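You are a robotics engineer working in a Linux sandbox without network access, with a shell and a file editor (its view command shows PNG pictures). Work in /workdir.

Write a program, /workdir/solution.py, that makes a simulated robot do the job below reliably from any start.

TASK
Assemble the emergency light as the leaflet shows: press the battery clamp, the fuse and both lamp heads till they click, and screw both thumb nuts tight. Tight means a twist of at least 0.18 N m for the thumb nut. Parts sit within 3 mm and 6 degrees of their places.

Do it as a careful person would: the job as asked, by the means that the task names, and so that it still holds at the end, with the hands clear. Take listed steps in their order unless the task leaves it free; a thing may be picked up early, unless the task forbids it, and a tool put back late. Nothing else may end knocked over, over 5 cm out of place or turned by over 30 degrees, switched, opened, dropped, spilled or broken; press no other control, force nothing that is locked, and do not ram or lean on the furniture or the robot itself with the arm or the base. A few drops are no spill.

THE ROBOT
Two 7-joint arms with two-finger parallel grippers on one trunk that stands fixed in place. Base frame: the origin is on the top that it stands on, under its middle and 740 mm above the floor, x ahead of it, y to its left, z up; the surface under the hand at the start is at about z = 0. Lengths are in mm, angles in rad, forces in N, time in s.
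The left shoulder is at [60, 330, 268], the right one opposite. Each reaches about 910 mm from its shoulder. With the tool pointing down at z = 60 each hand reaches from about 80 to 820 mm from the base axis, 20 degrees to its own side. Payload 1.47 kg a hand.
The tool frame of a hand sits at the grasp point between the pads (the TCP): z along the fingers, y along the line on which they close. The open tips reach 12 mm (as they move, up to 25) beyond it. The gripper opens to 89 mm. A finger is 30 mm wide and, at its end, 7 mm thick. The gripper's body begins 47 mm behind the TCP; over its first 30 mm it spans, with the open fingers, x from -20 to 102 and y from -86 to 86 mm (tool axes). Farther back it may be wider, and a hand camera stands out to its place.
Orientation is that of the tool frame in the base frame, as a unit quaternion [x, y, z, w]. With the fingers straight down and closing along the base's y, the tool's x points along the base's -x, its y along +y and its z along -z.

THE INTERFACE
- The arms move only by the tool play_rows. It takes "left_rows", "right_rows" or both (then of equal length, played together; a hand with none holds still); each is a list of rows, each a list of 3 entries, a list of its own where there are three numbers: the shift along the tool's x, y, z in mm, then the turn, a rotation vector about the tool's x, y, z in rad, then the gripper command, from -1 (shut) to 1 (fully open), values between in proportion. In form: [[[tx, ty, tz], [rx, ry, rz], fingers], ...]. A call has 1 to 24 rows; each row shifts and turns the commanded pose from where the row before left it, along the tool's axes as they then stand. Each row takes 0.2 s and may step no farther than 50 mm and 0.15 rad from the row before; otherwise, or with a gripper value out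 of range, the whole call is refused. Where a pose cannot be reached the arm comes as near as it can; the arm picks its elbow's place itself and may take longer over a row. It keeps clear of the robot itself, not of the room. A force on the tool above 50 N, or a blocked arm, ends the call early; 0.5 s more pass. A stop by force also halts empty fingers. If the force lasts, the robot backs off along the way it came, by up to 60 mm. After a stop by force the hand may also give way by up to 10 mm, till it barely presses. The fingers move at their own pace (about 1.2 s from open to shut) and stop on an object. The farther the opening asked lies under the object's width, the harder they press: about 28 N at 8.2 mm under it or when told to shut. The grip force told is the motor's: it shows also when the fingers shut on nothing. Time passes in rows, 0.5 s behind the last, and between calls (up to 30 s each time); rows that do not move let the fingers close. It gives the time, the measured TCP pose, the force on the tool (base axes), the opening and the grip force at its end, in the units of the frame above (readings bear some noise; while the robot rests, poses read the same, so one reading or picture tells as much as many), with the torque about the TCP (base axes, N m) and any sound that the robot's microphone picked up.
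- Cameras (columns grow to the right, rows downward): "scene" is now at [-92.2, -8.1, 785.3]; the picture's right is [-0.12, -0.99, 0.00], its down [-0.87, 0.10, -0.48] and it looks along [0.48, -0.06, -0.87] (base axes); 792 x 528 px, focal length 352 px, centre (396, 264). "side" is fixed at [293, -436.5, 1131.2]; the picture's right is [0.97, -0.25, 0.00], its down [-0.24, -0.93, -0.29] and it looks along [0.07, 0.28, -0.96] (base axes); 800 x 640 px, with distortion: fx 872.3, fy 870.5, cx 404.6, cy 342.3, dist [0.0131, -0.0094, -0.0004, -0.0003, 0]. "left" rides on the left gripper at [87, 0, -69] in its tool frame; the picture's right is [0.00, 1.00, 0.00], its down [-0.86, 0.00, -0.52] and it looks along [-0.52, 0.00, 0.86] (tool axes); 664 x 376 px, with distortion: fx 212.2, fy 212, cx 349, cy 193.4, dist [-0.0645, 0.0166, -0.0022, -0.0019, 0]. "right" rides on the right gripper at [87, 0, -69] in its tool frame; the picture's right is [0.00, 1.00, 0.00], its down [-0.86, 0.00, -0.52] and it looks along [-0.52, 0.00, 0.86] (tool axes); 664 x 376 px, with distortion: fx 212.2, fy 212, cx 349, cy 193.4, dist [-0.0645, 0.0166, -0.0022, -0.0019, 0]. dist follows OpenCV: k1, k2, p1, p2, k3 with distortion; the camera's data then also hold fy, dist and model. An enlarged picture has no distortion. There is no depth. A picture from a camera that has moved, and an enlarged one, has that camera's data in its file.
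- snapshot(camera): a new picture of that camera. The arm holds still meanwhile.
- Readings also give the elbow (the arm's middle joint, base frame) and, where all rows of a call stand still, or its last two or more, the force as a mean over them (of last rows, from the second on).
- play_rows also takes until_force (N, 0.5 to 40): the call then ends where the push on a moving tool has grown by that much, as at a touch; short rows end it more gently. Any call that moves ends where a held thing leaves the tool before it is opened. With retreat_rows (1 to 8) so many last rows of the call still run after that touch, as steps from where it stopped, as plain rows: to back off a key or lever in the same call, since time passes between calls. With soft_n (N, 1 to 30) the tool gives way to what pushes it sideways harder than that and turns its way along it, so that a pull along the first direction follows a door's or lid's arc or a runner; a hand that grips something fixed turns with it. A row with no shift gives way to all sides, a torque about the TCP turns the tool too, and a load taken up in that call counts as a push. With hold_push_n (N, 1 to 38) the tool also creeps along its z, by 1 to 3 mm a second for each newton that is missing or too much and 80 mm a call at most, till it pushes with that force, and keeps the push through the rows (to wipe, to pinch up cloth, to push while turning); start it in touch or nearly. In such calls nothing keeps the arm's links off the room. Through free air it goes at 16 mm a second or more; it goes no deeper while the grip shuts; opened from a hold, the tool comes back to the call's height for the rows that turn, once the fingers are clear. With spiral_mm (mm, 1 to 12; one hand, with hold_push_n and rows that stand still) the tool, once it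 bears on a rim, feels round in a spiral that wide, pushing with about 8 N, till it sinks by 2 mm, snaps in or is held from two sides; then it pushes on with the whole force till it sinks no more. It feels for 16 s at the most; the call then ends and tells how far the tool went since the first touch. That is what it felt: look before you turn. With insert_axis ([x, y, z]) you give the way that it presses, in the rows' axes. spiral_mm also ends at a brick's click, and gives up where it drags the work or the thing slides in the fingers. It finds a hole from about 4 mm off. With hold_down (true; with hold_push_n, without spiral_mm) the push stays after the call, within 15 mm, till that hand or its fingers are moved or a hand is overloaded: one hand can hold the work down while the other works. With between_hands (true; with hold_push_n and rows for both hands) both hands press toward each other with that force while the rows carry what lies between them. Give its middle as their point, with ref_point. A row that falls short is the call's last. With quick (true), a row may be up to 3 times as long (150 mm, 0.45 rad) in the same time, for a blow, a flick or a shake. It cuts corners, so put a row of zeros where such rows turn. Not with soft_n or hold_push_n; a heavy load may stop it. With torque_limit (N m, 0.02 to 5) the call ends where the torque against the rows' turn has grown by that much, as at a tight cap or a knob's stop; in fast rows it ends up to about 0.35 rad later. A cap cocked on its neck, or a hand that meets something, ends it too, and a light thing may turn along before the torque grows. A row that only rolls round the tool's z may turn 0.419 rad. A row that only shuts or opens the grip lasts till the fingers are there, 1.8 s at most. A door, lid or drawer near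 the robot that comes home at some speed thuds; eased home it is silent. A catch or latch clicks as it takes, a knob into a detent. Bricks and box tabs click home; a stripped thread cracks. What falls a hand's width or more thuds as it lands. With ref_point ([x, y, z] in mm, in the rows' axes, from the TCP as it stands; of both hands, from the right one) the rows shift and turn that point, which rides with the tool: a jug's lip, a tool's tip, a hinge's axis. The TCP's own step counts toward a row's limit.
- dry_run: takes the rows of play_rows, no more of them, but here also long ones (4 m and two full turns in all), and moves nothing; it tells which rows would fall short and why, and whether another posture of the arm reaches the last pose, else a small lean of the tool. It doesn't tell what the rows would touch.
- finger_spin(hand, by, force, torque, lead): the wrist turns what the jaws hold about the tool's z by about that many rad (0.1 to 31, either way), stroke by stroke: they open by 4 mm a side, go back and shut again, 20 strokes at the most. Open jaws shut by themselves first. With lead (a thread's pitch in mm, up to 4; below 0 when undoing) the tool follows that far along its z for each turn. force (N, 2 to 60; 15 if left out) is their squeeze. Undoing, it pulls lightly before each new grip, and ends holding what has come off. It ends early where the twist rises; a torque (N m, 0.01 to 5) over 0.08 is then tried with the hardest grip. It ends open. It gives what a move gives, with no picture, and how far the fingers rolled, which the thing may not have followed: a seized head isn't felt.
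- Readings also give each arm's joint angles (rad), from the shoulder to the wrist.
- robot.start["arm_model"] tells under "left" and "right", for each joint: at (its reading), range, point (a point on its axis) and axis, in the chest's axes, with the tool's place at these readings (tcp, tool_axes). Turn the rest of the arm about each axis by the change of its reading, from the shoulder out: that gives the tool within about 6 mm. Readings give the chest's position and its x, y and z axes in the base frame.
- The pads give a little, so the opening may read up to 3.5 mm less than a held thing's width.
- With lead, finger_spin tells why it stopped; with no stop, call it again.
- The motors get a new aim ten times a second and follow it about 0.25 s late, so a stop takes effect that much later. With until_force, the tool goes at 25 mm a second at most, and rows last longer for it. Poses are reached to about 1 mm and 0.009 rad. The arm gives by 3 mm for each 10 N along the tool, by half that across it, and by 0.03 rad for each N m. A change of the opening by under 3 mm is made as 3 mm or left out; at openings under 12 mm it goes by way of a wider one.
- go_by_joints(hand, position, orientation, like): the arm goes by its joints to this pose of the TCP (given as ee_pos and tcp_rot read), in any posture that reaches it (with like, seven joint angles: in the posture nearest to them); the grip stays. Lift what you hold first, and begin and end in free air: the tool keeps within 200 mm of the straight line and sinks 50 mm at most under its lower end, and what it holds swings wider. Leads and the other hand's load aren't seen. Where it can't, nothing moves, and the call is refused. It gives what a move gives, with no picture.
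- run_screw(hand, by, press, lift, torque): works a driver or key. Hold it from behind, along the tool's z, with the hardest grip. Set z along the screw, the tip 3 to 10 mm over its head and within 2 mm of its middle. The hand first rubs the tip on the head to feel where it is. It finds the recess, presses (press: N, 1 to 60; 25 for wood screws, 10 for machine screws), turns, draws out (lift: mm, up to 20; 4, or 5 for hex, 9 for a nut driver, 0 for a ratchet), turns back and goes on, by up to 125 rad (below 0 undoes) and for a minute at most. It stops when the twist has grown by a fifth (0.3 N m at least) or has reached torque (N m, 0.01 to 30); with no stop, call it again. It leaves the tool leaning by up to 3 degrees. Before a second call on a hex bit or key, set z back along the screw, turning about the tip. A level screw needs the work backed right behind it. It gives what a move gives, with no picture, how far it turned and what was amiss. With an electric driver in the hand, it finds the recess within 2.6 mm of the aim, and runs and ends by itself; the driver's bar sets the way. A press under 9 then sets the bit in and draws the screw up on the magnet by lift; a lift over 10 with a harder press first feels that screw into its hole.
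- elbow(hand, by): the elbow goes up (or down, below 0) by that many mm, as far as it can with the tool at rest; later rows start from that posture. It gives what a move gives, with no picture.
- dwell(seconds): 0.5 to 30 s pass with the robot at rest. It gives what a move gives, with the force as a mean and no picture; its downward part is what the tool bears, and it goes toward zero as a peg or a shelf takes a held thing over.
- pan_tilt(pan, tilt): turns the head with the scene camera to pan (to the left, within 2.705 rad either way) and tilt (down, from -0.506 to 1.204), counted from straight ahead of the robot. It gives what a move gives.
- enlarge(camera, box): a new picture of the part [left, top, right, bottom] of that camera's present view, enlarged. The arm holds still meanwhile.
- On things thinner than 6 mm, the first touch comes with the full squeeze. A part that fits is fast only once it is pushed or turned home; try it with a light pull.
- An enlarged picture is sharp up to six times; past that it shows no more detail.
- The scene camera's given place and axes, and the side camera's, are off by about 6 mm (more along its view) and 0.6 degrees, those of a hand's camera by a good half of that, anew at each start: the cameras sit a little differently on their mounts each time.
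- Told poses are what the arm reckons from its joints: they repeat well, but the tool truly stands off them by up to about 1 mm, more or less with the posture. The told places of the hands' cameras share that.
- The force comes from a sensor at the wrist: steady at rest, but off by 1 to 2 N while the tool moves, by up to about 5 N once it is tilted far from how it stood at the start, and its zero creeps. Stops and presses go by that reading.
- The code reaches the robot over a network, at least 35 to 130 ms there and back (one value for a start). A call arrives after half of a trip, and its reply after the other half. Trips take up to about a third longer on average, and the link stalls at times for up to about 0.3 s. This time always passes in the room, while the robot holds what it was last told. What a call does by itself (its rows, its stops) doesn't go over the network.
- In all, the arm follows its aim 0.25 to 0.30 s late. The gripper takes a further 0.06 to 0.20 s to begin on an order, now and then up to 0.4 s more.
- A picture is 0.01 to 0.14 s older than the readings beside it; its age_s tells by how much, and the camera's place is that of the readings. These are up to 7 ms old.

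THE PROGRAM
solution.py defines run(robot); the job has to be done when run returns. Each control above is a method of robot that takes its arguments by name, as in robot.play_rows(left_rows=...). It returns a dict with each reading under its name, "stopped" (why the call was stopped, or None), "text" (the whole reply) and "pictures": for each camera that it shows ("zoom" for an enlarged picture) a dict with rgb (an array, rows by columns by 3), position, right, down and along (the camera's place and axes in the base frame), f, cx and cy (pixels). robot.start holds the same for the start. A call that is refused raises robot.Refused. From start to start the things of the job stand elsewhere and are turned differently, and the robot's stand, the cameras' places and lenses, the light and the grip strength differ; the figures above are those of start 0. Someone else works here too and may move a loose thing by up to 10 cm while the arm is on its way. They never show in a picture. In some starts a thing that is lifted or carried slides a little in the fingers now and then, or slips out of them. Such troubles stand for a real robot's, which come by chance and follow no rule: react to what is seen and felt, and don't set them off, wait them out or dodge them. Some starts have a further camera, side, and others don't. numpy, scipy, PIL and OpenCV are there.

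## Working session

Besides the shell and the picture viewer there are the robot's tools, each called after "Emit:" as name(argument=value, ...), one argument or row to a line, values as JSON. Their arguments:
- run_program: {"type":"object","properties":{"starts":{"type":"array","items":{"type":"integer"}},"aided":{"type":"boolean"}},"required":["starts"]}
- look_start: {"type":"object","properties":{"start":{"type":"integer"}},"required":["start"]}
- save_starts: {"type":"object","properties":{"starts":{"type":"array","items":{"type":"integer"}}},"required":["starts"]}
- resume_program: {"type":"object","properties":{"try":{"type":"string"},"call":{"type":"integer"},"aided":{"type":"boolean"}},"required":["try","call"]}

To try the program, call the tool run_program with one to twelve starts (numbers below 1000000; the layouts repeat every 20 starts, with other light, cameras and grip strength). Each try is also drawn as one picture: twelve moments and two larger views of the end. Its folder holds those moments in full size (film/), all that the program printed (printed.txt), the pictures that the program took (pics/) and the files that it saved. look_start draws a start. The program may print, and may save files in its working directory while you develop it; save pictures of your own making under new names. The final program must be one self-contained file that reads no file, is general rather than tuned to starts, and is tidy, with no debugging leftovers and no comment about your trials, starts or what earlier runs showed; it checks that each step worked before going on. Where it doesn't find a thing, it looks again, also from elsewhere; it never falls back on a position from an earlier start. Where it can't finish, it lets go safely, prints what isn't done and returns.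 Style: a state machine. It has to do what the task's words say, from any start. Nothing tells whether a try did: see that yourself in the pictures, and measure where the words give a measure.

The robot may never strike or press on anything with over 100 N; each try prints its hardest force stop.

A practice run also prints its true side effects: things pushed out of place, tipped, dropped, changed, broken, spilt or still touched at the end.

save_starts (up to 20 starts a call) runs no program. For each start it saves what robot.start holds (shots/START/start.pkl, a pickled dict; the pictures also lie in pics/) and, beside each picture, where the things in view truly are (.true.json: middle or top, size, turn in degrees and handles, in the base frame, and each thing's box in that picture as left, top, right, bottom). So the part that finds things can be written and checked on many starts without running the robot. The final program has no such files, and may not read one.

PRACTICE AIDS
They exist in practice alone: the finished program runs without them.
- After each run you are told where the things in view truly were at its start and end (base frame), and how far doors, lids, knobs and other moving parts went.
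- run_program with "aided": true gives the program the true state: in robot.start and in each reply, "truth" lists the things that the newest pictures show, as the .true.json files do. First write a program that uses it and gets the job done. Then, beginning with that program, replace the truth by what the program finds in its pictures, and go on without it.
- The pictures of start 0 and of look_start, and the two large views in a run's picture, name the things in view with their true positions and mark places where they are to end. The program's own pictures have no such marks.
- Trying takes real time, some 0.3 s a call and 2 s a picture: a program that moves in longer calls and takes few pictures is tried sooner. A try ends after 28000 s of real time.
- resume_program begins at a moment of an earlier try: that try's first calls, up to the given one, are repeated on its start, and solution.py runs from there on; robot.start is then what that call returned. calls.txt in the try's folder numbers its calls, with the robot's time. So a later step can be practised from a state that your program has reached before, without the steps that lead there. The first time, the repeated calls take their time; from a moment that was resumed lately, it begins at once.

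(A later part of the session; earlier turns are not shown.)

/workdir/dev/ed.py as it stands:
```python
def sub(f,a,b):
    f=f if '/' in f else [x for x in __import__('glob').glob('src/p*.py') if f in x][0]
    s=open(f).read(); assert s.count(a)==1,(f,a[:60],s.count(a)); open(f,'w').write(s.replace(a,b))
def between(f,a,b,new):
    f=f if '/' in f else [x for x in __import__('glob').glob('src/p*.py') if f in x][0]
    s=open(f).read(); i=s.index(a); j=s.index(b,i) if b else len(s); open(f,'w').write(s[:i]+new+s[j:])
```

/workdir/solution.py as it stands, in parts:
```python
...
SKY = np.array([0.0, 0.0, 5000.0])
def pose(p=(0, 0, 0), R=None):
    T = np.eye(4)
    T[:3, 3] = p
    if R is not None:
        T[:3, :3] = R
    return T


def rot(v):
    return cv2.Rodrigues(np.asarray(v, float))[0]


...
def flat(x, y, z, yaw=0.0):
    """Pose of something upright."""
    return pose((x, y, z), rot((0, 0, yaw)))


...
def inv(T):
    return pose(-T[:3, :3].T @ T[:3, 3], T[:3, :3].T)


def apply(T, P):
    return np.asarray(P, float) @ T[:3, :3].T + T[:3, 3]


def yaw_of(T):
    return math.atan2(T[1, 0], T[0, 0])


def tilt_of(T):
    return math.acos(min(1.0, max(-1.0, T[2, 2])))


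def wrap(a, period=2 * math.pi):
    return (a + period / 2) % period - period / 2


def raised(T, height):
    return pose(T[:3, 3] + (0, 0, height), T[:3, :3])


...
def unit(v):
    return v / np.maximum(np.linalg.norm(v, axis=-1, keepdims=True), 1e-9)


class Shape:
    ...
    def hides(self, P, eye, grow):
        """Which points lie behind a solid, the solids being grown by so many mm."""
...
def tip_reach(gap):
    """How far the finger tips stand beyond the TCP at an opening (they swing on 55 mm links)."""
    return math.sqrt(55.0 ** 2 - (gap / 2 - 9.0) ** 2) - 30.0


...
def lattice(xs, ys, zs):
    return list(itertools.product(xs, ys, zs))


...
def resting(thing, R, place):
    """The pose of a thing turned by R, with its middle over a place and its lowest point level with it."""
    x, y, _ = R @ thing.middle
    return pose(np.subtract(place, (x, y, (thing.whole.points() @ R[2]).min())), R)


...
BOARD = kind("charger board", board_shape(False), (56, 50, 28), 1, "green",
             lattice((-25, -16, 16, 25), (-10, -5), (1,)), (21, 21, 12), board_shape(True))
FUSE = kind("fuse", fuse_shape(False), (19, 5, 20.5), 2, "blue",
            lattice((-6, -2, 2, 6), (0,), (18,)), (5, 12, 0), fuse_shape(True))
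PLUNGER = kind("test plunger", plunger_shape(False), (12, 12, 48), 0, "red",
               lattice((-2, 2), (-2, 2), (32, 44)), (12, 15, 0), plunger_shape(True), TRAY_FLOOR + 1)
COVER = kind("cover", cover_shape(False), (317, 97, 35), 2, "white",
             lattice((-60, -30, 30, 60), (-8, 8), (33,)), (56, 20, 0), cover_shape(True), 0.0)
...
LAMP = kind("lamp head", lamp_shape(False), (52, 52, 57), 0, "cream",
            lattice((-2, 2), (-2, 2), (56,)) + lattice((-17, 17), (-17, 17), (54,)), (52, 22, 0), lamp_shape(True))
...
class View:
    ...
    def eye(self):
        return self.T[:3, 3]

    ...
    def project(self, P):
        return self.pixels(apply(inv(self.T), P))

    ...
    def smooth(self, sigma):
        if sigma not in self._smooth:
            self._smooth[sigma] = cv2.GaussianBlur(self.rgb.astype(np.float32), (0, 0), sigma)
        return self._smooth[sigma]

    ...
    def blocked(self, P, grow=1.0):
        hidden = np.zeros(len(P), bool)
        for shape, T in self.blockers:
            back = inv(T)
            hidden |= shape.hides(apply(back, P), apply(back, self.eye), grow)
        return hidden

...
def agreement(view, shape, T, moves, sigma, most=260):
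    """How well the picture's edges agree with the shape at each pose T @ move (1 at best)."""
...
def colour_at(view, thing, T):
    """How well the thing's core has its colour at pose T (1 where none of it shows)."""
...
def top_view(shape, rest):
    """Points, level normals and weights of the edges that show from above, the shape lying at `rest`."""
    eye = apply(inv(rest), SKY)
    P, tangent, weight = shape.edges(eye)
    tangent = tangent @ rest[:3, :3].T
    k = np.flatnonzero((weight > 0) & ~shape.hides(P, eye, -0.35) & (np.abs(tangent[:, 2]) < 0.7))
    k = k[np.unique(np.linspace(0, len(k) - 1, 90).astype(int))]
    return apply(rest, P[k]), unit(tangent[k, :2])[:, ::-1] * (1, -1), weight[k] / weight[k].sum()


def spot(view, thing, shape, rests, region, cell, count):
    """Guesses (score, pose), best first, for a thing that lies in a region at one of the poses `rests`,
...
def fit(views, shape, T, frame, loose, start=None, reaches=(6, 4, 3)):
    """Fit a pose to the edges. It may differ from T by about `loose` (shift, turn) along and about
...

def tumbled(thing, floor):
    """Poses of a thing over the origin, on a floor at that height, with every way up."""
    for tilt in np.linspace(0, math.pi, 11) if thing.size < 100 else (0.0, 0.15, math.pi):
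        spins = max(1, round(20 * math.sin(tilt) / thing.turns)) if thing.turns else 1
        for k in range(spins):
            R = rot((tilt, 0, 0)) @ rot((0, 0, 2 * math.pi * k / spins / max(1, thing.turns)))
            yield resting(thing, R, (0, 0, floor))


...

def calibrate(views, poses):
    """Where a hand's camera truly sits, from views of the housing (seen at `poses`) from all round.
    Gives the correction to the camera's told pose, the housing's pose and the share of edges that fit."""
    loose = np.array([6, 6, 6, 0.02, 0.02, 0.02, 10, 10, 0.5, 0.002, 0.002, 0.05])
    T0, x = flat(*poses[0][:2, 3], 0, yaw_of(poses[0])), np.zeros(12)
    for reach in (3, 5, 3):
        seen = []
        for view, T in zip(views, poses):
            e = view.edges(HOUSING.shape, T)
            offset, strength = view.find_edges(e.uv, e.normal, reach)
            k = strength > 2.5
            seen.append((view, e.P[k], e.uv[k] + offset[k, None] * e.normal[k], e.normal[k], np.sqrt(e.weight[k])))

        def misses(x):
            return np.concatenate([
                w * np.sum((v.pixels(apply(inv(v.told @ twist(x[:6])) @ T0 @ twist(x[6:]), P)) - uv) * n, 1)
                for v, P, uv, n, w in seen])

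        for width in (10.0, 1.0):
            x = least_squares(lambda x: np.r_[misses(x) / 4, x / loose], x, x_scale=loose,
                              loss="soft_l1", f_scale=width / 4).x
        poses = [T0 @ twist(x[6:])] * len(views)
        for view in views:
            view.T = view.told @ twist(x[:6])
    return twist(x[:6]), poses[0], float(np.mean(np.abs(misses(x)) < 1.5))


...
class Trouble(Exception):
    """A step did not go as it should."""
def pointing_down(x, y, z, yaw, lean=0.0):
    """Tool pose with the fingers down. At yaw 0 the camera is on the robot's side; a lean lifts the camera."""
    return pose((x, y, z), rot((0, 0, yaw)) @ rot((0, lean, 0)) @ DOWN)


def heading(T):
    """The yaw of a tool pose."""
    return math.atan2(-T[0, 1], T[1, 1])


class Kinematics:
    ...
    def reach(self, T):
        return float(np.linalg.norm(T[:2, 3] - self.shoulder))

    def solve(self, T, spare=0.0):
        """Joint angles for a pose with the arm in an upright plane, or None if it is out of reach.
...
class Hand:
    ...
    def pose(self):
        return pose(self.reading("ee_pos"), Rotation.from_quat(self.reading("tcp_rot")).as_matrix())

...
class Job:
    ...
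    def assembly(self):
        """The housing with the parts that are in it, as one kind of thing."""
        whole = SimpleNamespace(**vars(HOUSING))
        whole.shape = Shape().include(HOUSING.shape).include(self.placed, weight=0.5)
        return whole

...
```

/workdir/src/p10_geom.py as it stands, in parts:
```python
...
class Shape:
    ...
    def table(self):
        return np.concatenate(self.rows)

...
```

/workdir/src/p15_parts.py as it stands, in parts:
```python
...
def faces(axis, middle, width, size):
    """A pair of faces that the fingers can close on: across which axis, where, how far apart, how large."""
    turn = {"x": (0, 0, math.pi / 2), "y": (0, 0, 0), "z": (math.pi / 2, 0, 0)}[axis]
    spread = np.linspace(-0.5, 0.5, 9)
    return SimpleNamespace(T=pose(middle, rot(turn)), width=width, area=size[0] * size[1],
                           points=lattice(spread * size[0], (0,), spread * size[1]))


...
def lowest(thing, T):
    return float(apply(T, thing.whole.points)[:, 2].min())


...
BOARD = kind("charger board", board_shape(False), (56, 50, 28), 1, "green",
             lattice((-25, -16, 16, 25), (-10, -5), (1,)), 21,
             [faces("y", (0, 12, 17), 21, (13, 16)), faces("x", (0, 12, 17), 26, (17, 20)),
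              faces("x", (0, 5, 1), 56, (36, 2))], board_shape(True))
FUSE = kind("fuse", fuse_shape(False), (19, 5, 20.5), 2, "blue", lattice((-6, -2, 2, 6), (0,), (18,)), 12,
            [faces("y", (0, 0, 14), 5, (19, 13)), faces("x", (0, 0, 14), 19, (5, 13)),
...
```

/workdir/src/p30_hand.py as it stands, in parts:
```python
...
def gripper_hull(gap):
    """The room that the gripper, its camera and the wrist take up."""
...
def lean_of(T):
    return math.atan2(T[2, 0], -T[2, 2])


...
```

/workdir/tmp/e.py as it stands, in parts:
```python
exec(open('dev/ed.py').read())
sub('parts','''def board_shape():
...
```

```bash
cd /workdir && ls runs/010_start20 | grep -v -E '^d[0-9]|^state|^drop' ; grep -n -A12 '^HOUSING = ' runs/010_start20/solution.py runs/009_start10/solution.py 2>/dev/null | cut -c1-220; grep -h SLID runs/00[6-9]*/trace.txt | cut -c1-120 | awk '!s[$3$4$6$7$8]++' | head -50
```

```text
calls.txt
film
film.png
log.jsonl
pics
printed.txt
solution.py
trace.txt
runs/010_start20/solution.py:351:HOUSING = kind("housing", housing_shape(), (310, 90, WALL_TOP), 1, "grey",
runs/010_start20/solution.py-352-               patch_of(6, (-105, -50, 40, 100), (-8, 8)), floor=0.0)
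runs/010_start20/solution.py-353-BATTERY = kind("battery", battery_shape(), (56, 24, 44), 2, "black",
runs/010_start20/solution.py-354-               patch_of(44, (-10, 0, 10), (-7, 0, 7)), (24, 22, 0))
runs/010_start20/solution.py-355-CLAMP = kind("battery clamp", clamp_shape(), (16, 33, 31.4), 2, "orange",
runs/010_start20/solution.py-356-             patch_of(31, (-4, 4), (-11, 0, 11)), (33, 19, 0))
runs/010_start20/solution.py-357-BOARD = kind("charger board", board_shape(), (56, 50, 28), 1, "green",
runs/010_start20/solution.py-358-             patch_of(2, (-25, -16, 16, 25), (-10, -5)), (20, 14, 12))
runs/010_start20/solution.py-359-FUSE = kind("fuse", fuse_shape(False), (19, 5, 20.5), 2, "blue",
runs/010_start20/solution.py-360-            patch_of(20.5, (-6, -2, 2, 6), (0,)), (5, 10.5, 0), fuse_shape(True))
runs/010_start20/solution.py-361-PLUNGER = kind("test plunger", plunger_shape(False), (12, 12, 48), 0, "red",
runs/010_start20/solution.py-362-               patch_of(47, (-2, 2), (-2, 2)), (12, 15, 0), plunger_shape(True), TRAY_FLOOR + 1)
runs/010_start20/solution.py-363-COVER = kind("cover", cover_shape(), (317, 97, 35), 2, "white",
--
runs/009_start10/solution.py:351:HOUSING = kind("housing", housing_shape(), (310, 90, WALL_TOP), 1, "grey",
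runs/009_start10/solution.py-352-               patch_of(6, (-105, -50, 40, 100), (-8, 8)), floor=0.0)
runs/009_start10/solution.py-353-BATTERY = kind("battery", battery_shape(), (56, 24, 44), 2, "black",
runs/009_start10/solution.py-354-               patch_of(44, (-10, 0, 10), (-7, 0, 7)), (24, 22, 0))
runs/009_start10/solution.py-355-CLAMP = kind("battery clamp", clamp_shape(), (16, 33, 31.4), 2, "orange",
runs/009_start10/solution.py-356-             patch_of(31, (-4, 4), (-11, 0, 11)), (33, 19, 0))
runs/009_start10/solution.py-357-BOARD = kind("charger board", board_shape(), (56, 50, 28), 1, "green",
runs/009_start10/solution.py-358-             patch_of(2, (-25, -16, 16, 25), (-10, -5)), (20, 14, 12))
runs/009_start10/solution.py-359-FUSE = kind("fuse", fuse_shape(False), (19, 5, 20.5), 2, "blue",
runs/009_start10/solution.py-360-            patch_of(20.5, (-6, -2, 2, 6), (0,)), (5, 10.5, 0), fuse_shape(True))
runs/009_start10/solution.py-361-PLUNGER = kind("test plunger", plunger_shape(False), (12, 12, 48), 0, "red",
runs/009_start10/solution.py-362-               patch_of(47, (-2, 2), (-2, 2)), (12, 15, 0), plunger_shape(True), TRAY_FLOOR + 1)
runs/009_start10/solution.py-363-COVER = kind("cover", cover_shape(), (317, 97, 35), 2, "white",
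  TRUE held light cover off(tool) [0.5, 0.4, 5.6] tilt 0 SLID
  TRUE held backup battery off(tool) [2.4, -0.8, -0.6] tilt 0 SLID
  TRUE held battery clamp off(tool) [-0.2, 0.2, 4.1] tilt 0 SLID
  TRUE held charger board off(tool) [0.5, -0.1, 5.2] tilt 0 SLID
  TRUE held lamp head off(tool) [2.2, -0.1, -1.1] tilt 0 SLID
  TRUE held lamp head off(tool) [2.2, -0.2, -0.6] tilt 0 SLID
  TRUE held battery clamp off(tool) [-0.6, 0.3, 7.8] tilt 1 SLID
  TRUE held backup battery off(tool) [0.0, -0.4, 3.1] tilt 0 SLID
```

```bash
cd /workdir && sed -n 363,370p runs/010_start20/solution.py && python3 - <<'EOF'
exec(open('dev/ed.py').read())
sub('parts','''(-10, -5), (1,)), 21,
             [faces("y", (0, 12, 17), 21, (13, 16))''','''(-10, -5), (1,)), 15,
             [faces("y", (0, 12, 17), 20.5, (13, 16))''')
sub('parts','(0,), (18,)), 12,','(0,), (18,)), 11.5,')
sub('fit','''    k = k[np.unique(np.linspace(0, len(k) - 1, 90).astype(int))]''','''    k = k[np.unique(np.linspace(0, len(k) - 1, 90).astype(int))]''')
between('fit','def tumbled(','def calibrate(','''def tumbled(thing, floors):
    """Poses of a thing over the origin, on floors at these heights, with every way up that it may land."""
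    tilts = np.linspace(0, math.pi, 11) if thing.size < 100 else (0.0, 0.15)
    for floor, tilt in itertools.product(floors, tilts):
        spins = max(1, round(20 * math.sin(tilt) / thing.turns)) if thing.turns else 1
        for k in range(spins):
            R = rot((tilt, 0, 0)) @ rot((0, 0, 2 * math.pi * k / spins / max(1, thing.turns)))
            yield resting(thing, R, (0, 0, floor))


def spot_tumbled(view, thing, place, slack, floors, count):
    """Guesses (score, pose) for a thing that lies anyhow within `slack` mm of a place."""
    x, y = place
    return spot(view, thing, thing.whole, tumbled(thing, floors), (x - slack, x + slack, y - slack, y + slack),
                min(4.0, max(thing.box) / 22), count)


def recognise(views, thing, guesses):
    """Of guesses at a thing's pose, refine the best with several views. Gives how sure that is (0 to 1)
    and the pose."""

    def refined(T, reaches):
        found = fit(views, thing.whole, T, pose(apply(T, thing.middle)), (8, 8, 15, 0.3, 0.3, 0.3), reaches=reaches)
        colour = np.mean([colour_at(view, thing, found.T) for view in views])
        shown = 1 - np.mean([view.blocked(apply(found.T, thing.whole.points), -1.0) for view in views])
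        sure = found.share * min(1.0, 0.4 + colour) * min(1.0, 1.7 * shown, found.count / 60)
        return sure * (lowest(thing, found.T) > -3), found.T

    results = []
    for _, T in sorted(guesses, key=lambda guess: -guess[0])[:20]:
        ray = unit(views[0].eye - apply(T, thing.middle))
        moves = np.array([inv(T) @ pose(ray * rise) @ T for rise in np.arange(-20, 30, 1.5)])
        depth = sum(agreement(view, thing.whole, T, moves, 4.0) for view in views[1:])
        results.append(refined(T @ moves[depth.argmax()] if views[1:] else T, (14, 10, 8, 6)))
    results.sort(key=lambda result: -result[0])
    return max((refined(T, (8, 6, 4, 3)) for _, T in results[:5]), key=lambda result: result[0])


class BareTable:
    """Where a view shows nothing but the table top, leaving aside things (as points) that are known."""

    CELL = 4.0

    def __init__(self, view, known):
        self.places = lattice(np.arange(0, 720, self.CELL), np.arange(-600, 600, self.CELL), (0,))
        self.places = self.places.reshape(round(720 / self.CELL), -1, 3)
        uv = view.project(self.places).astype(np.float32)
        rgb = cv2.remap(view.smooth(1.0), uv[..., 0], uv[..., 1], cv2.INTER_LINEAR) + 1
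        tint = rgb / rgb.sum(2, keepdims=True)
        self.ahead = (np.abs(self.places[..., 0] - 280) < 35) & (np.abs(self.places[..., 1]) < 110)
        self.bare = np.linalg.norm(tint - np.median(tint[self.ahead], 0), axis=2) < 0.06
        for points in known:
            shadow = points + (points - view.eye) * (points[:, 2] / (view.eye[2] - points[:, 2]))[:, None]
            mask = np.zeros(self.bare.shape, np.uint8)
            cv2.fillConvexPoly(mask, cv2.convexHull(np.stack(self.cells(shadow)[::-1], 1).astype(np.int32)), 1)
            self.bare |= cv2.dilate(mask, np.ones((9, 9), np.uint8)) > 0
        self.bare = cv2.medianBlur(self.bare.astype(np.uint8), 3)

    def cells(self, points):
        index = np.round((points[:, :2] - self.places[0, 0, :2]) / self.CELL).astype(int)
        return tuple(np.clip(index, 0, np.array(self.places.shape[:2]) - 1).T)

    def under(self, points):
        return bool(self.bare[self.cells(points)].all())

    def widest(self, avoid):
        """The place straight ahead of the robot that is farthest from all things and from the points."""
        bare = self.bare.copy()
        bare[self.cells(avoid)] = 0
        room = cv2.distanceTransform(bare, cv2.DIST_L2, 5)
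        return self.places[self.ahead][room[self.ahead].argmax()]


''')
EOF
cat > src/p35_plan.py <<'EOF'
# ---------------------------------------------------------------- grips

CLEAR = 105.0           # a carried part's lowest point stays this high, over everything on the table
PARKS = {"right": pointing_down(300, -440, 300, -math.pi / 2), "left": pointing_down(300, 440, 300, math.pi)}
LEANS = (0.0, 0.3, 0.45, 0.6)
STEEP = (-0.15, 0.5)    # leans at which only the fingers come near the things round a part
SLANT = (-0.55, 1.2)    # leans that are possible over bare table
FOUL = 5.0              # the cost of a grip that comes too near the assembly


def grip_on(thing, flip=0.0, lean=0.0):
    """The usual grip: the tool's pose in the thing's frame. With a lean, the tips go no deeper for it."""
    lift, pair = 14 * math.sin(lean), thing.grips[0]
    tips = flat(*pair.T[:2, 3], thing.top - thing.depth + lift, flip) @ pointing_down(-0.7 * lift, 0, 0, 0, lean)
    return tips @ pose((0, 0, -tip_reach(pair.width)))


def fouls(tool, gap, shape, T, grow=1.5):
    """Whether a gripper that comes straight down to this pose would meet a shape at T."""
    hull, between = gripper_hull(gap), inv(T) @ tool
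    return (shape.hides(apply(between, hull.points), apply(inv(T), tool[:3, 3] + SKY), grow).any()
            or hull.hides(apply(inv(between), shape.points), apply(inv(tool), tool[:3, 3] - SKY), grow).any())


def spins(thing, T):
    """The poses in which a thing at T looks the same; a round one lying down has its y level."""
    if thing.turns:
        return [T @ flat(0, 0, 0, k * math.pi) for k in range(thing.turns)]
    if math.sin(tilt_of(T)) > 0.3:
        return [T @ flat(0, 0, 0, math.atan2(T[2, 1], T[2, 0]) + k * math.pi) for k in range(2)]
    return [T @ flat(0, 0, 0, k * math.pi / 2 - T[2, 2] * yaw_of(T)) for k in range(4)]


class Planner:
    """Chooses the hand and the grip for a part. A plan tells the hand, the part's pose, the grip (the tool's
    pose in the part's frame), its width, and the target: the pose that the part is to be brought to."""

    def __init__(self, hands, thing, seat, assembly, housing):
        self.hands, self.thing, self.assembly, self.housing = list(hands), thing, assembly, housing
        self.seats = spins(thing, seat) if thing.turns else [seat, seat @ flat(0, 0, 0, math.pi)]

    @staticmethod
    def reaches(hand, tool, T):
        """Whether the hand reaches a pose, and the pose above it at which a part from T is clear."""
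        other = PARKS["left" if hand.side == "right" else "right"]
        return (hand.arm.reach(tool) < 725 and np.linalg.norm(tool[:2, 3] - other[:2, 3]) > 220
                and all(hand.arm.solve(raised(tool, up), 1) is not None for up in (0, CLEAR - T[2, 3])))

    def easiest(self, hand, poses, grip):
        """The cost of holding the part at the easiest of some poses, and that pose."""

        def cost(T):
            tool = T @ grip
            return (0.3 * abs(wrap(heading(tool) + 2.0)) + max(0.0, hand.arm.reach(tool) - 600) / 50
                    + FOUL * fouls(tool, self.thing.grips[0].width, self.assembly, self.housing))

        return next(((cost(T), T) for T in sorted(poses, key=cost) if self.reaches(hand, T @ grip, T)),
                    (math.inf, None))

    def usual(self, part):
        """The plan with the usual grip that has both an upright part and its seat best within reach."""
        thing = self.thing
        for lean in LEANS:
            plans = []
            for hand, flip in itertools.product(self.hands, (0.0, math.pi) if thing.turns == 1 else (0.0,)):
                grip = grip_on(thing, flip, lean)
                (pick, T), (place, seat) = (self.easiest(hand, poses, grip)
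                                            for poses in (spins(thing, part), self.seats))
                plans.append(SimpleNamespace(cost=pick + place + 0.5 * (hand.side == "left"), hand=hand, part=T,
                                             grip=grip, width=thing.grips[0].width, target=seat, seats=True))
            plan = min(plans, key=lambda plan: plan.cost)
            if plan.cost < math.inf:
                return plan
        raise Trouble("no hand reaches both the %s and its seat" % thing.name)

    def salvage(self, part, table, variant):
        """The first move of the shortest series of moves that sets a fallen part upright, by way of the
        bare table. Another `variant` prefers another grip."""
        thing, self.table, self.variant = self.thing, table, variant
        self.bench = table.widest(apply(self.housing, self.assembly.points))
        self.ends = self.seats if thing in (FUSE, PLUNGER, LAMP, COVER) else self.on_bench((0, 0, 1))
        for moves in (1, 2, 3):
            plan = self.series(part, moves)
            if plan:
                plan.seats = any(plan.target is seat for seat in self.seats)
                return plan
        raise Trouble("no grip suits the %s as it lies" % thing.name)

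    def on_bench(self, up):
        """Poses on the bare table with this direction of the part upward, turned all ways."""
        R = Rotation.align_vectors([(0, 0, 1)], [up])[0].as_matrix()
        return [resting(self.thing, rot((0, 0, k * math.pi / 6)) @ R, self.bench) for k in range(12)]

    def series(self, part, moves):
        if moves == 1:
            return next(filter(None, (self.transfer(part, end) for end in self.ends)), None)
        sideways = [(0, -1, 0)] if self.thing is BOARD else [(1, 0, 0), (-1, 0, 0)]
        for up in sideways + [spins(self.thing, part)[0][2, :3]]:
            for target in self.on_bench(up):
                if any(self.tool_poses(part, target)) and self.series(target, moves - 1):
                    return self.transfer(part, target)
        return None

    def tool_poses(self, part, target):
        """Ways (cost, pose of the part, faces, tool pose on them) to close on a part so that the tool
        leans within bounds, both where the part lies and at its target."""
        for T, pair, flip in itertools.product(spins(self.thing, part), self.thing.grips, (0.0, math.pi)):
            if abs((T @ pair.T)[2, 1]) < 0.55 and abs((target @ pair.T)[2, 1]) < 0.2:
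                for angle in np.arange(-math.pi, math.pi, math.pi / 24):
                    grip = pair.T @ pointing_down(0, 0, 0, flip, angle)
                    leans = np.array([lean_of(T @ grip), lean_of(target @ grip)])
                    if SLANT[0] < leans.min() and leans.max() < SLANT[1]:
                        turned = math.cos(heading(T @ grip) + 2.0 + 2.4 * self.variant)
                        cost = np.sum((leans - 0.2) ** 2) + 2 * (T @ grip)[2, 1] ** 2 - 0.2 * turned
                        yield cost, T, pair, grip

    def transfer(self, part, target):
        """A plan that brings the part to a target in one move, or None."""
        for _, T, pair, grip in sorted(self.tool_poses(part, target), key=lambda way: way[0]):
            hands = [hand for hand in self.hands
                     if self.reaches(hand, T @ grip, T) and self.reaches(hand, target @ grip, target)]
            for shifted in self.pad_places(pair, grip, (T, target)) if hands else ():
                if all(self.has_room(end, shifted, pair.width) for end in (T, target)):
                    return SimpleNamespace(hand=hands[0], part=T, grip=shifted, width=pair.width, target=target)
        return None

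    def pad_places(self, pair, grip, ends):
        """The grip shifted so that the pads cover much of the faces and the tips stay over the floor."""
        tip, shifts = tip_reach(pair.width), lattice(np.arange(-22, 23), (0,), np.arange(-40, 10, 0.7))
        P = apply(inv(grip) @ pair.T, pair.points) - shifts[:, None]
        covered = np.mean((np.abs(P[..., 0]) < 14.5) & (P[..., 2] < tip) & (P[..., 2] > tip - 26), 1)
        good = covered * pair.area > min(0.3 * pair.area, 120)
        for T in ends:
            tool = T @ grip
            low = apply(tool, gripper_hull(pair.width).points)[:, 2].min() + shifts @ tool[2, :3]
            good &= low > max(0.0, lowest(self.thing, T)) + 1.2
        merit = covered - 0.004 * np.linalg.norm(shifts + (0, 0, tip - 11), axis=1)
        order = np.flatnonzero(good)[np.argsort(-merit[good])]
        return [grip @ pose(shifts[k]) for k in order[::1 + len(order) // 12]]

    def has_room(self, T, grip, width):
        tool, gap = T @ grip, width + 8
        hull = apply(tool, gripper_hull(gap).points)
        return ((STEEP[0] < lean_of(tool) < STEEP[1] or self.table.under(hull[hull[:, 2] < 68]))
                and not fouls(tool, gap, self.assembly, self.housing, 0.5)
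                and not fouls(tool, gap, self.thing.whole, T, 0.0))


EOF
```

```text
COVER = kind("cover", cover_shape(), (317, 97, 35), 2, "white",
             patch_of(35, (-60, -30, 30, 60), (-8, 8)), (56, 20, 0), floor=0.0)
NUT = kind("thumb nut", nut_shape(), (26, 26, 14), 0, "black",
           patch_of(14, (-6, 6), (-6, 6)), (25, 10, 0))
LAMP = kind("lamp head", lamp_shape(False), (52, 52, 57), 0, "yellow",
            patch_of(58, (-3, 3), (-3, 3)), (52, 17, 0), lamp_shape(True))
# ---------------------------------------------------------------- pictures
```

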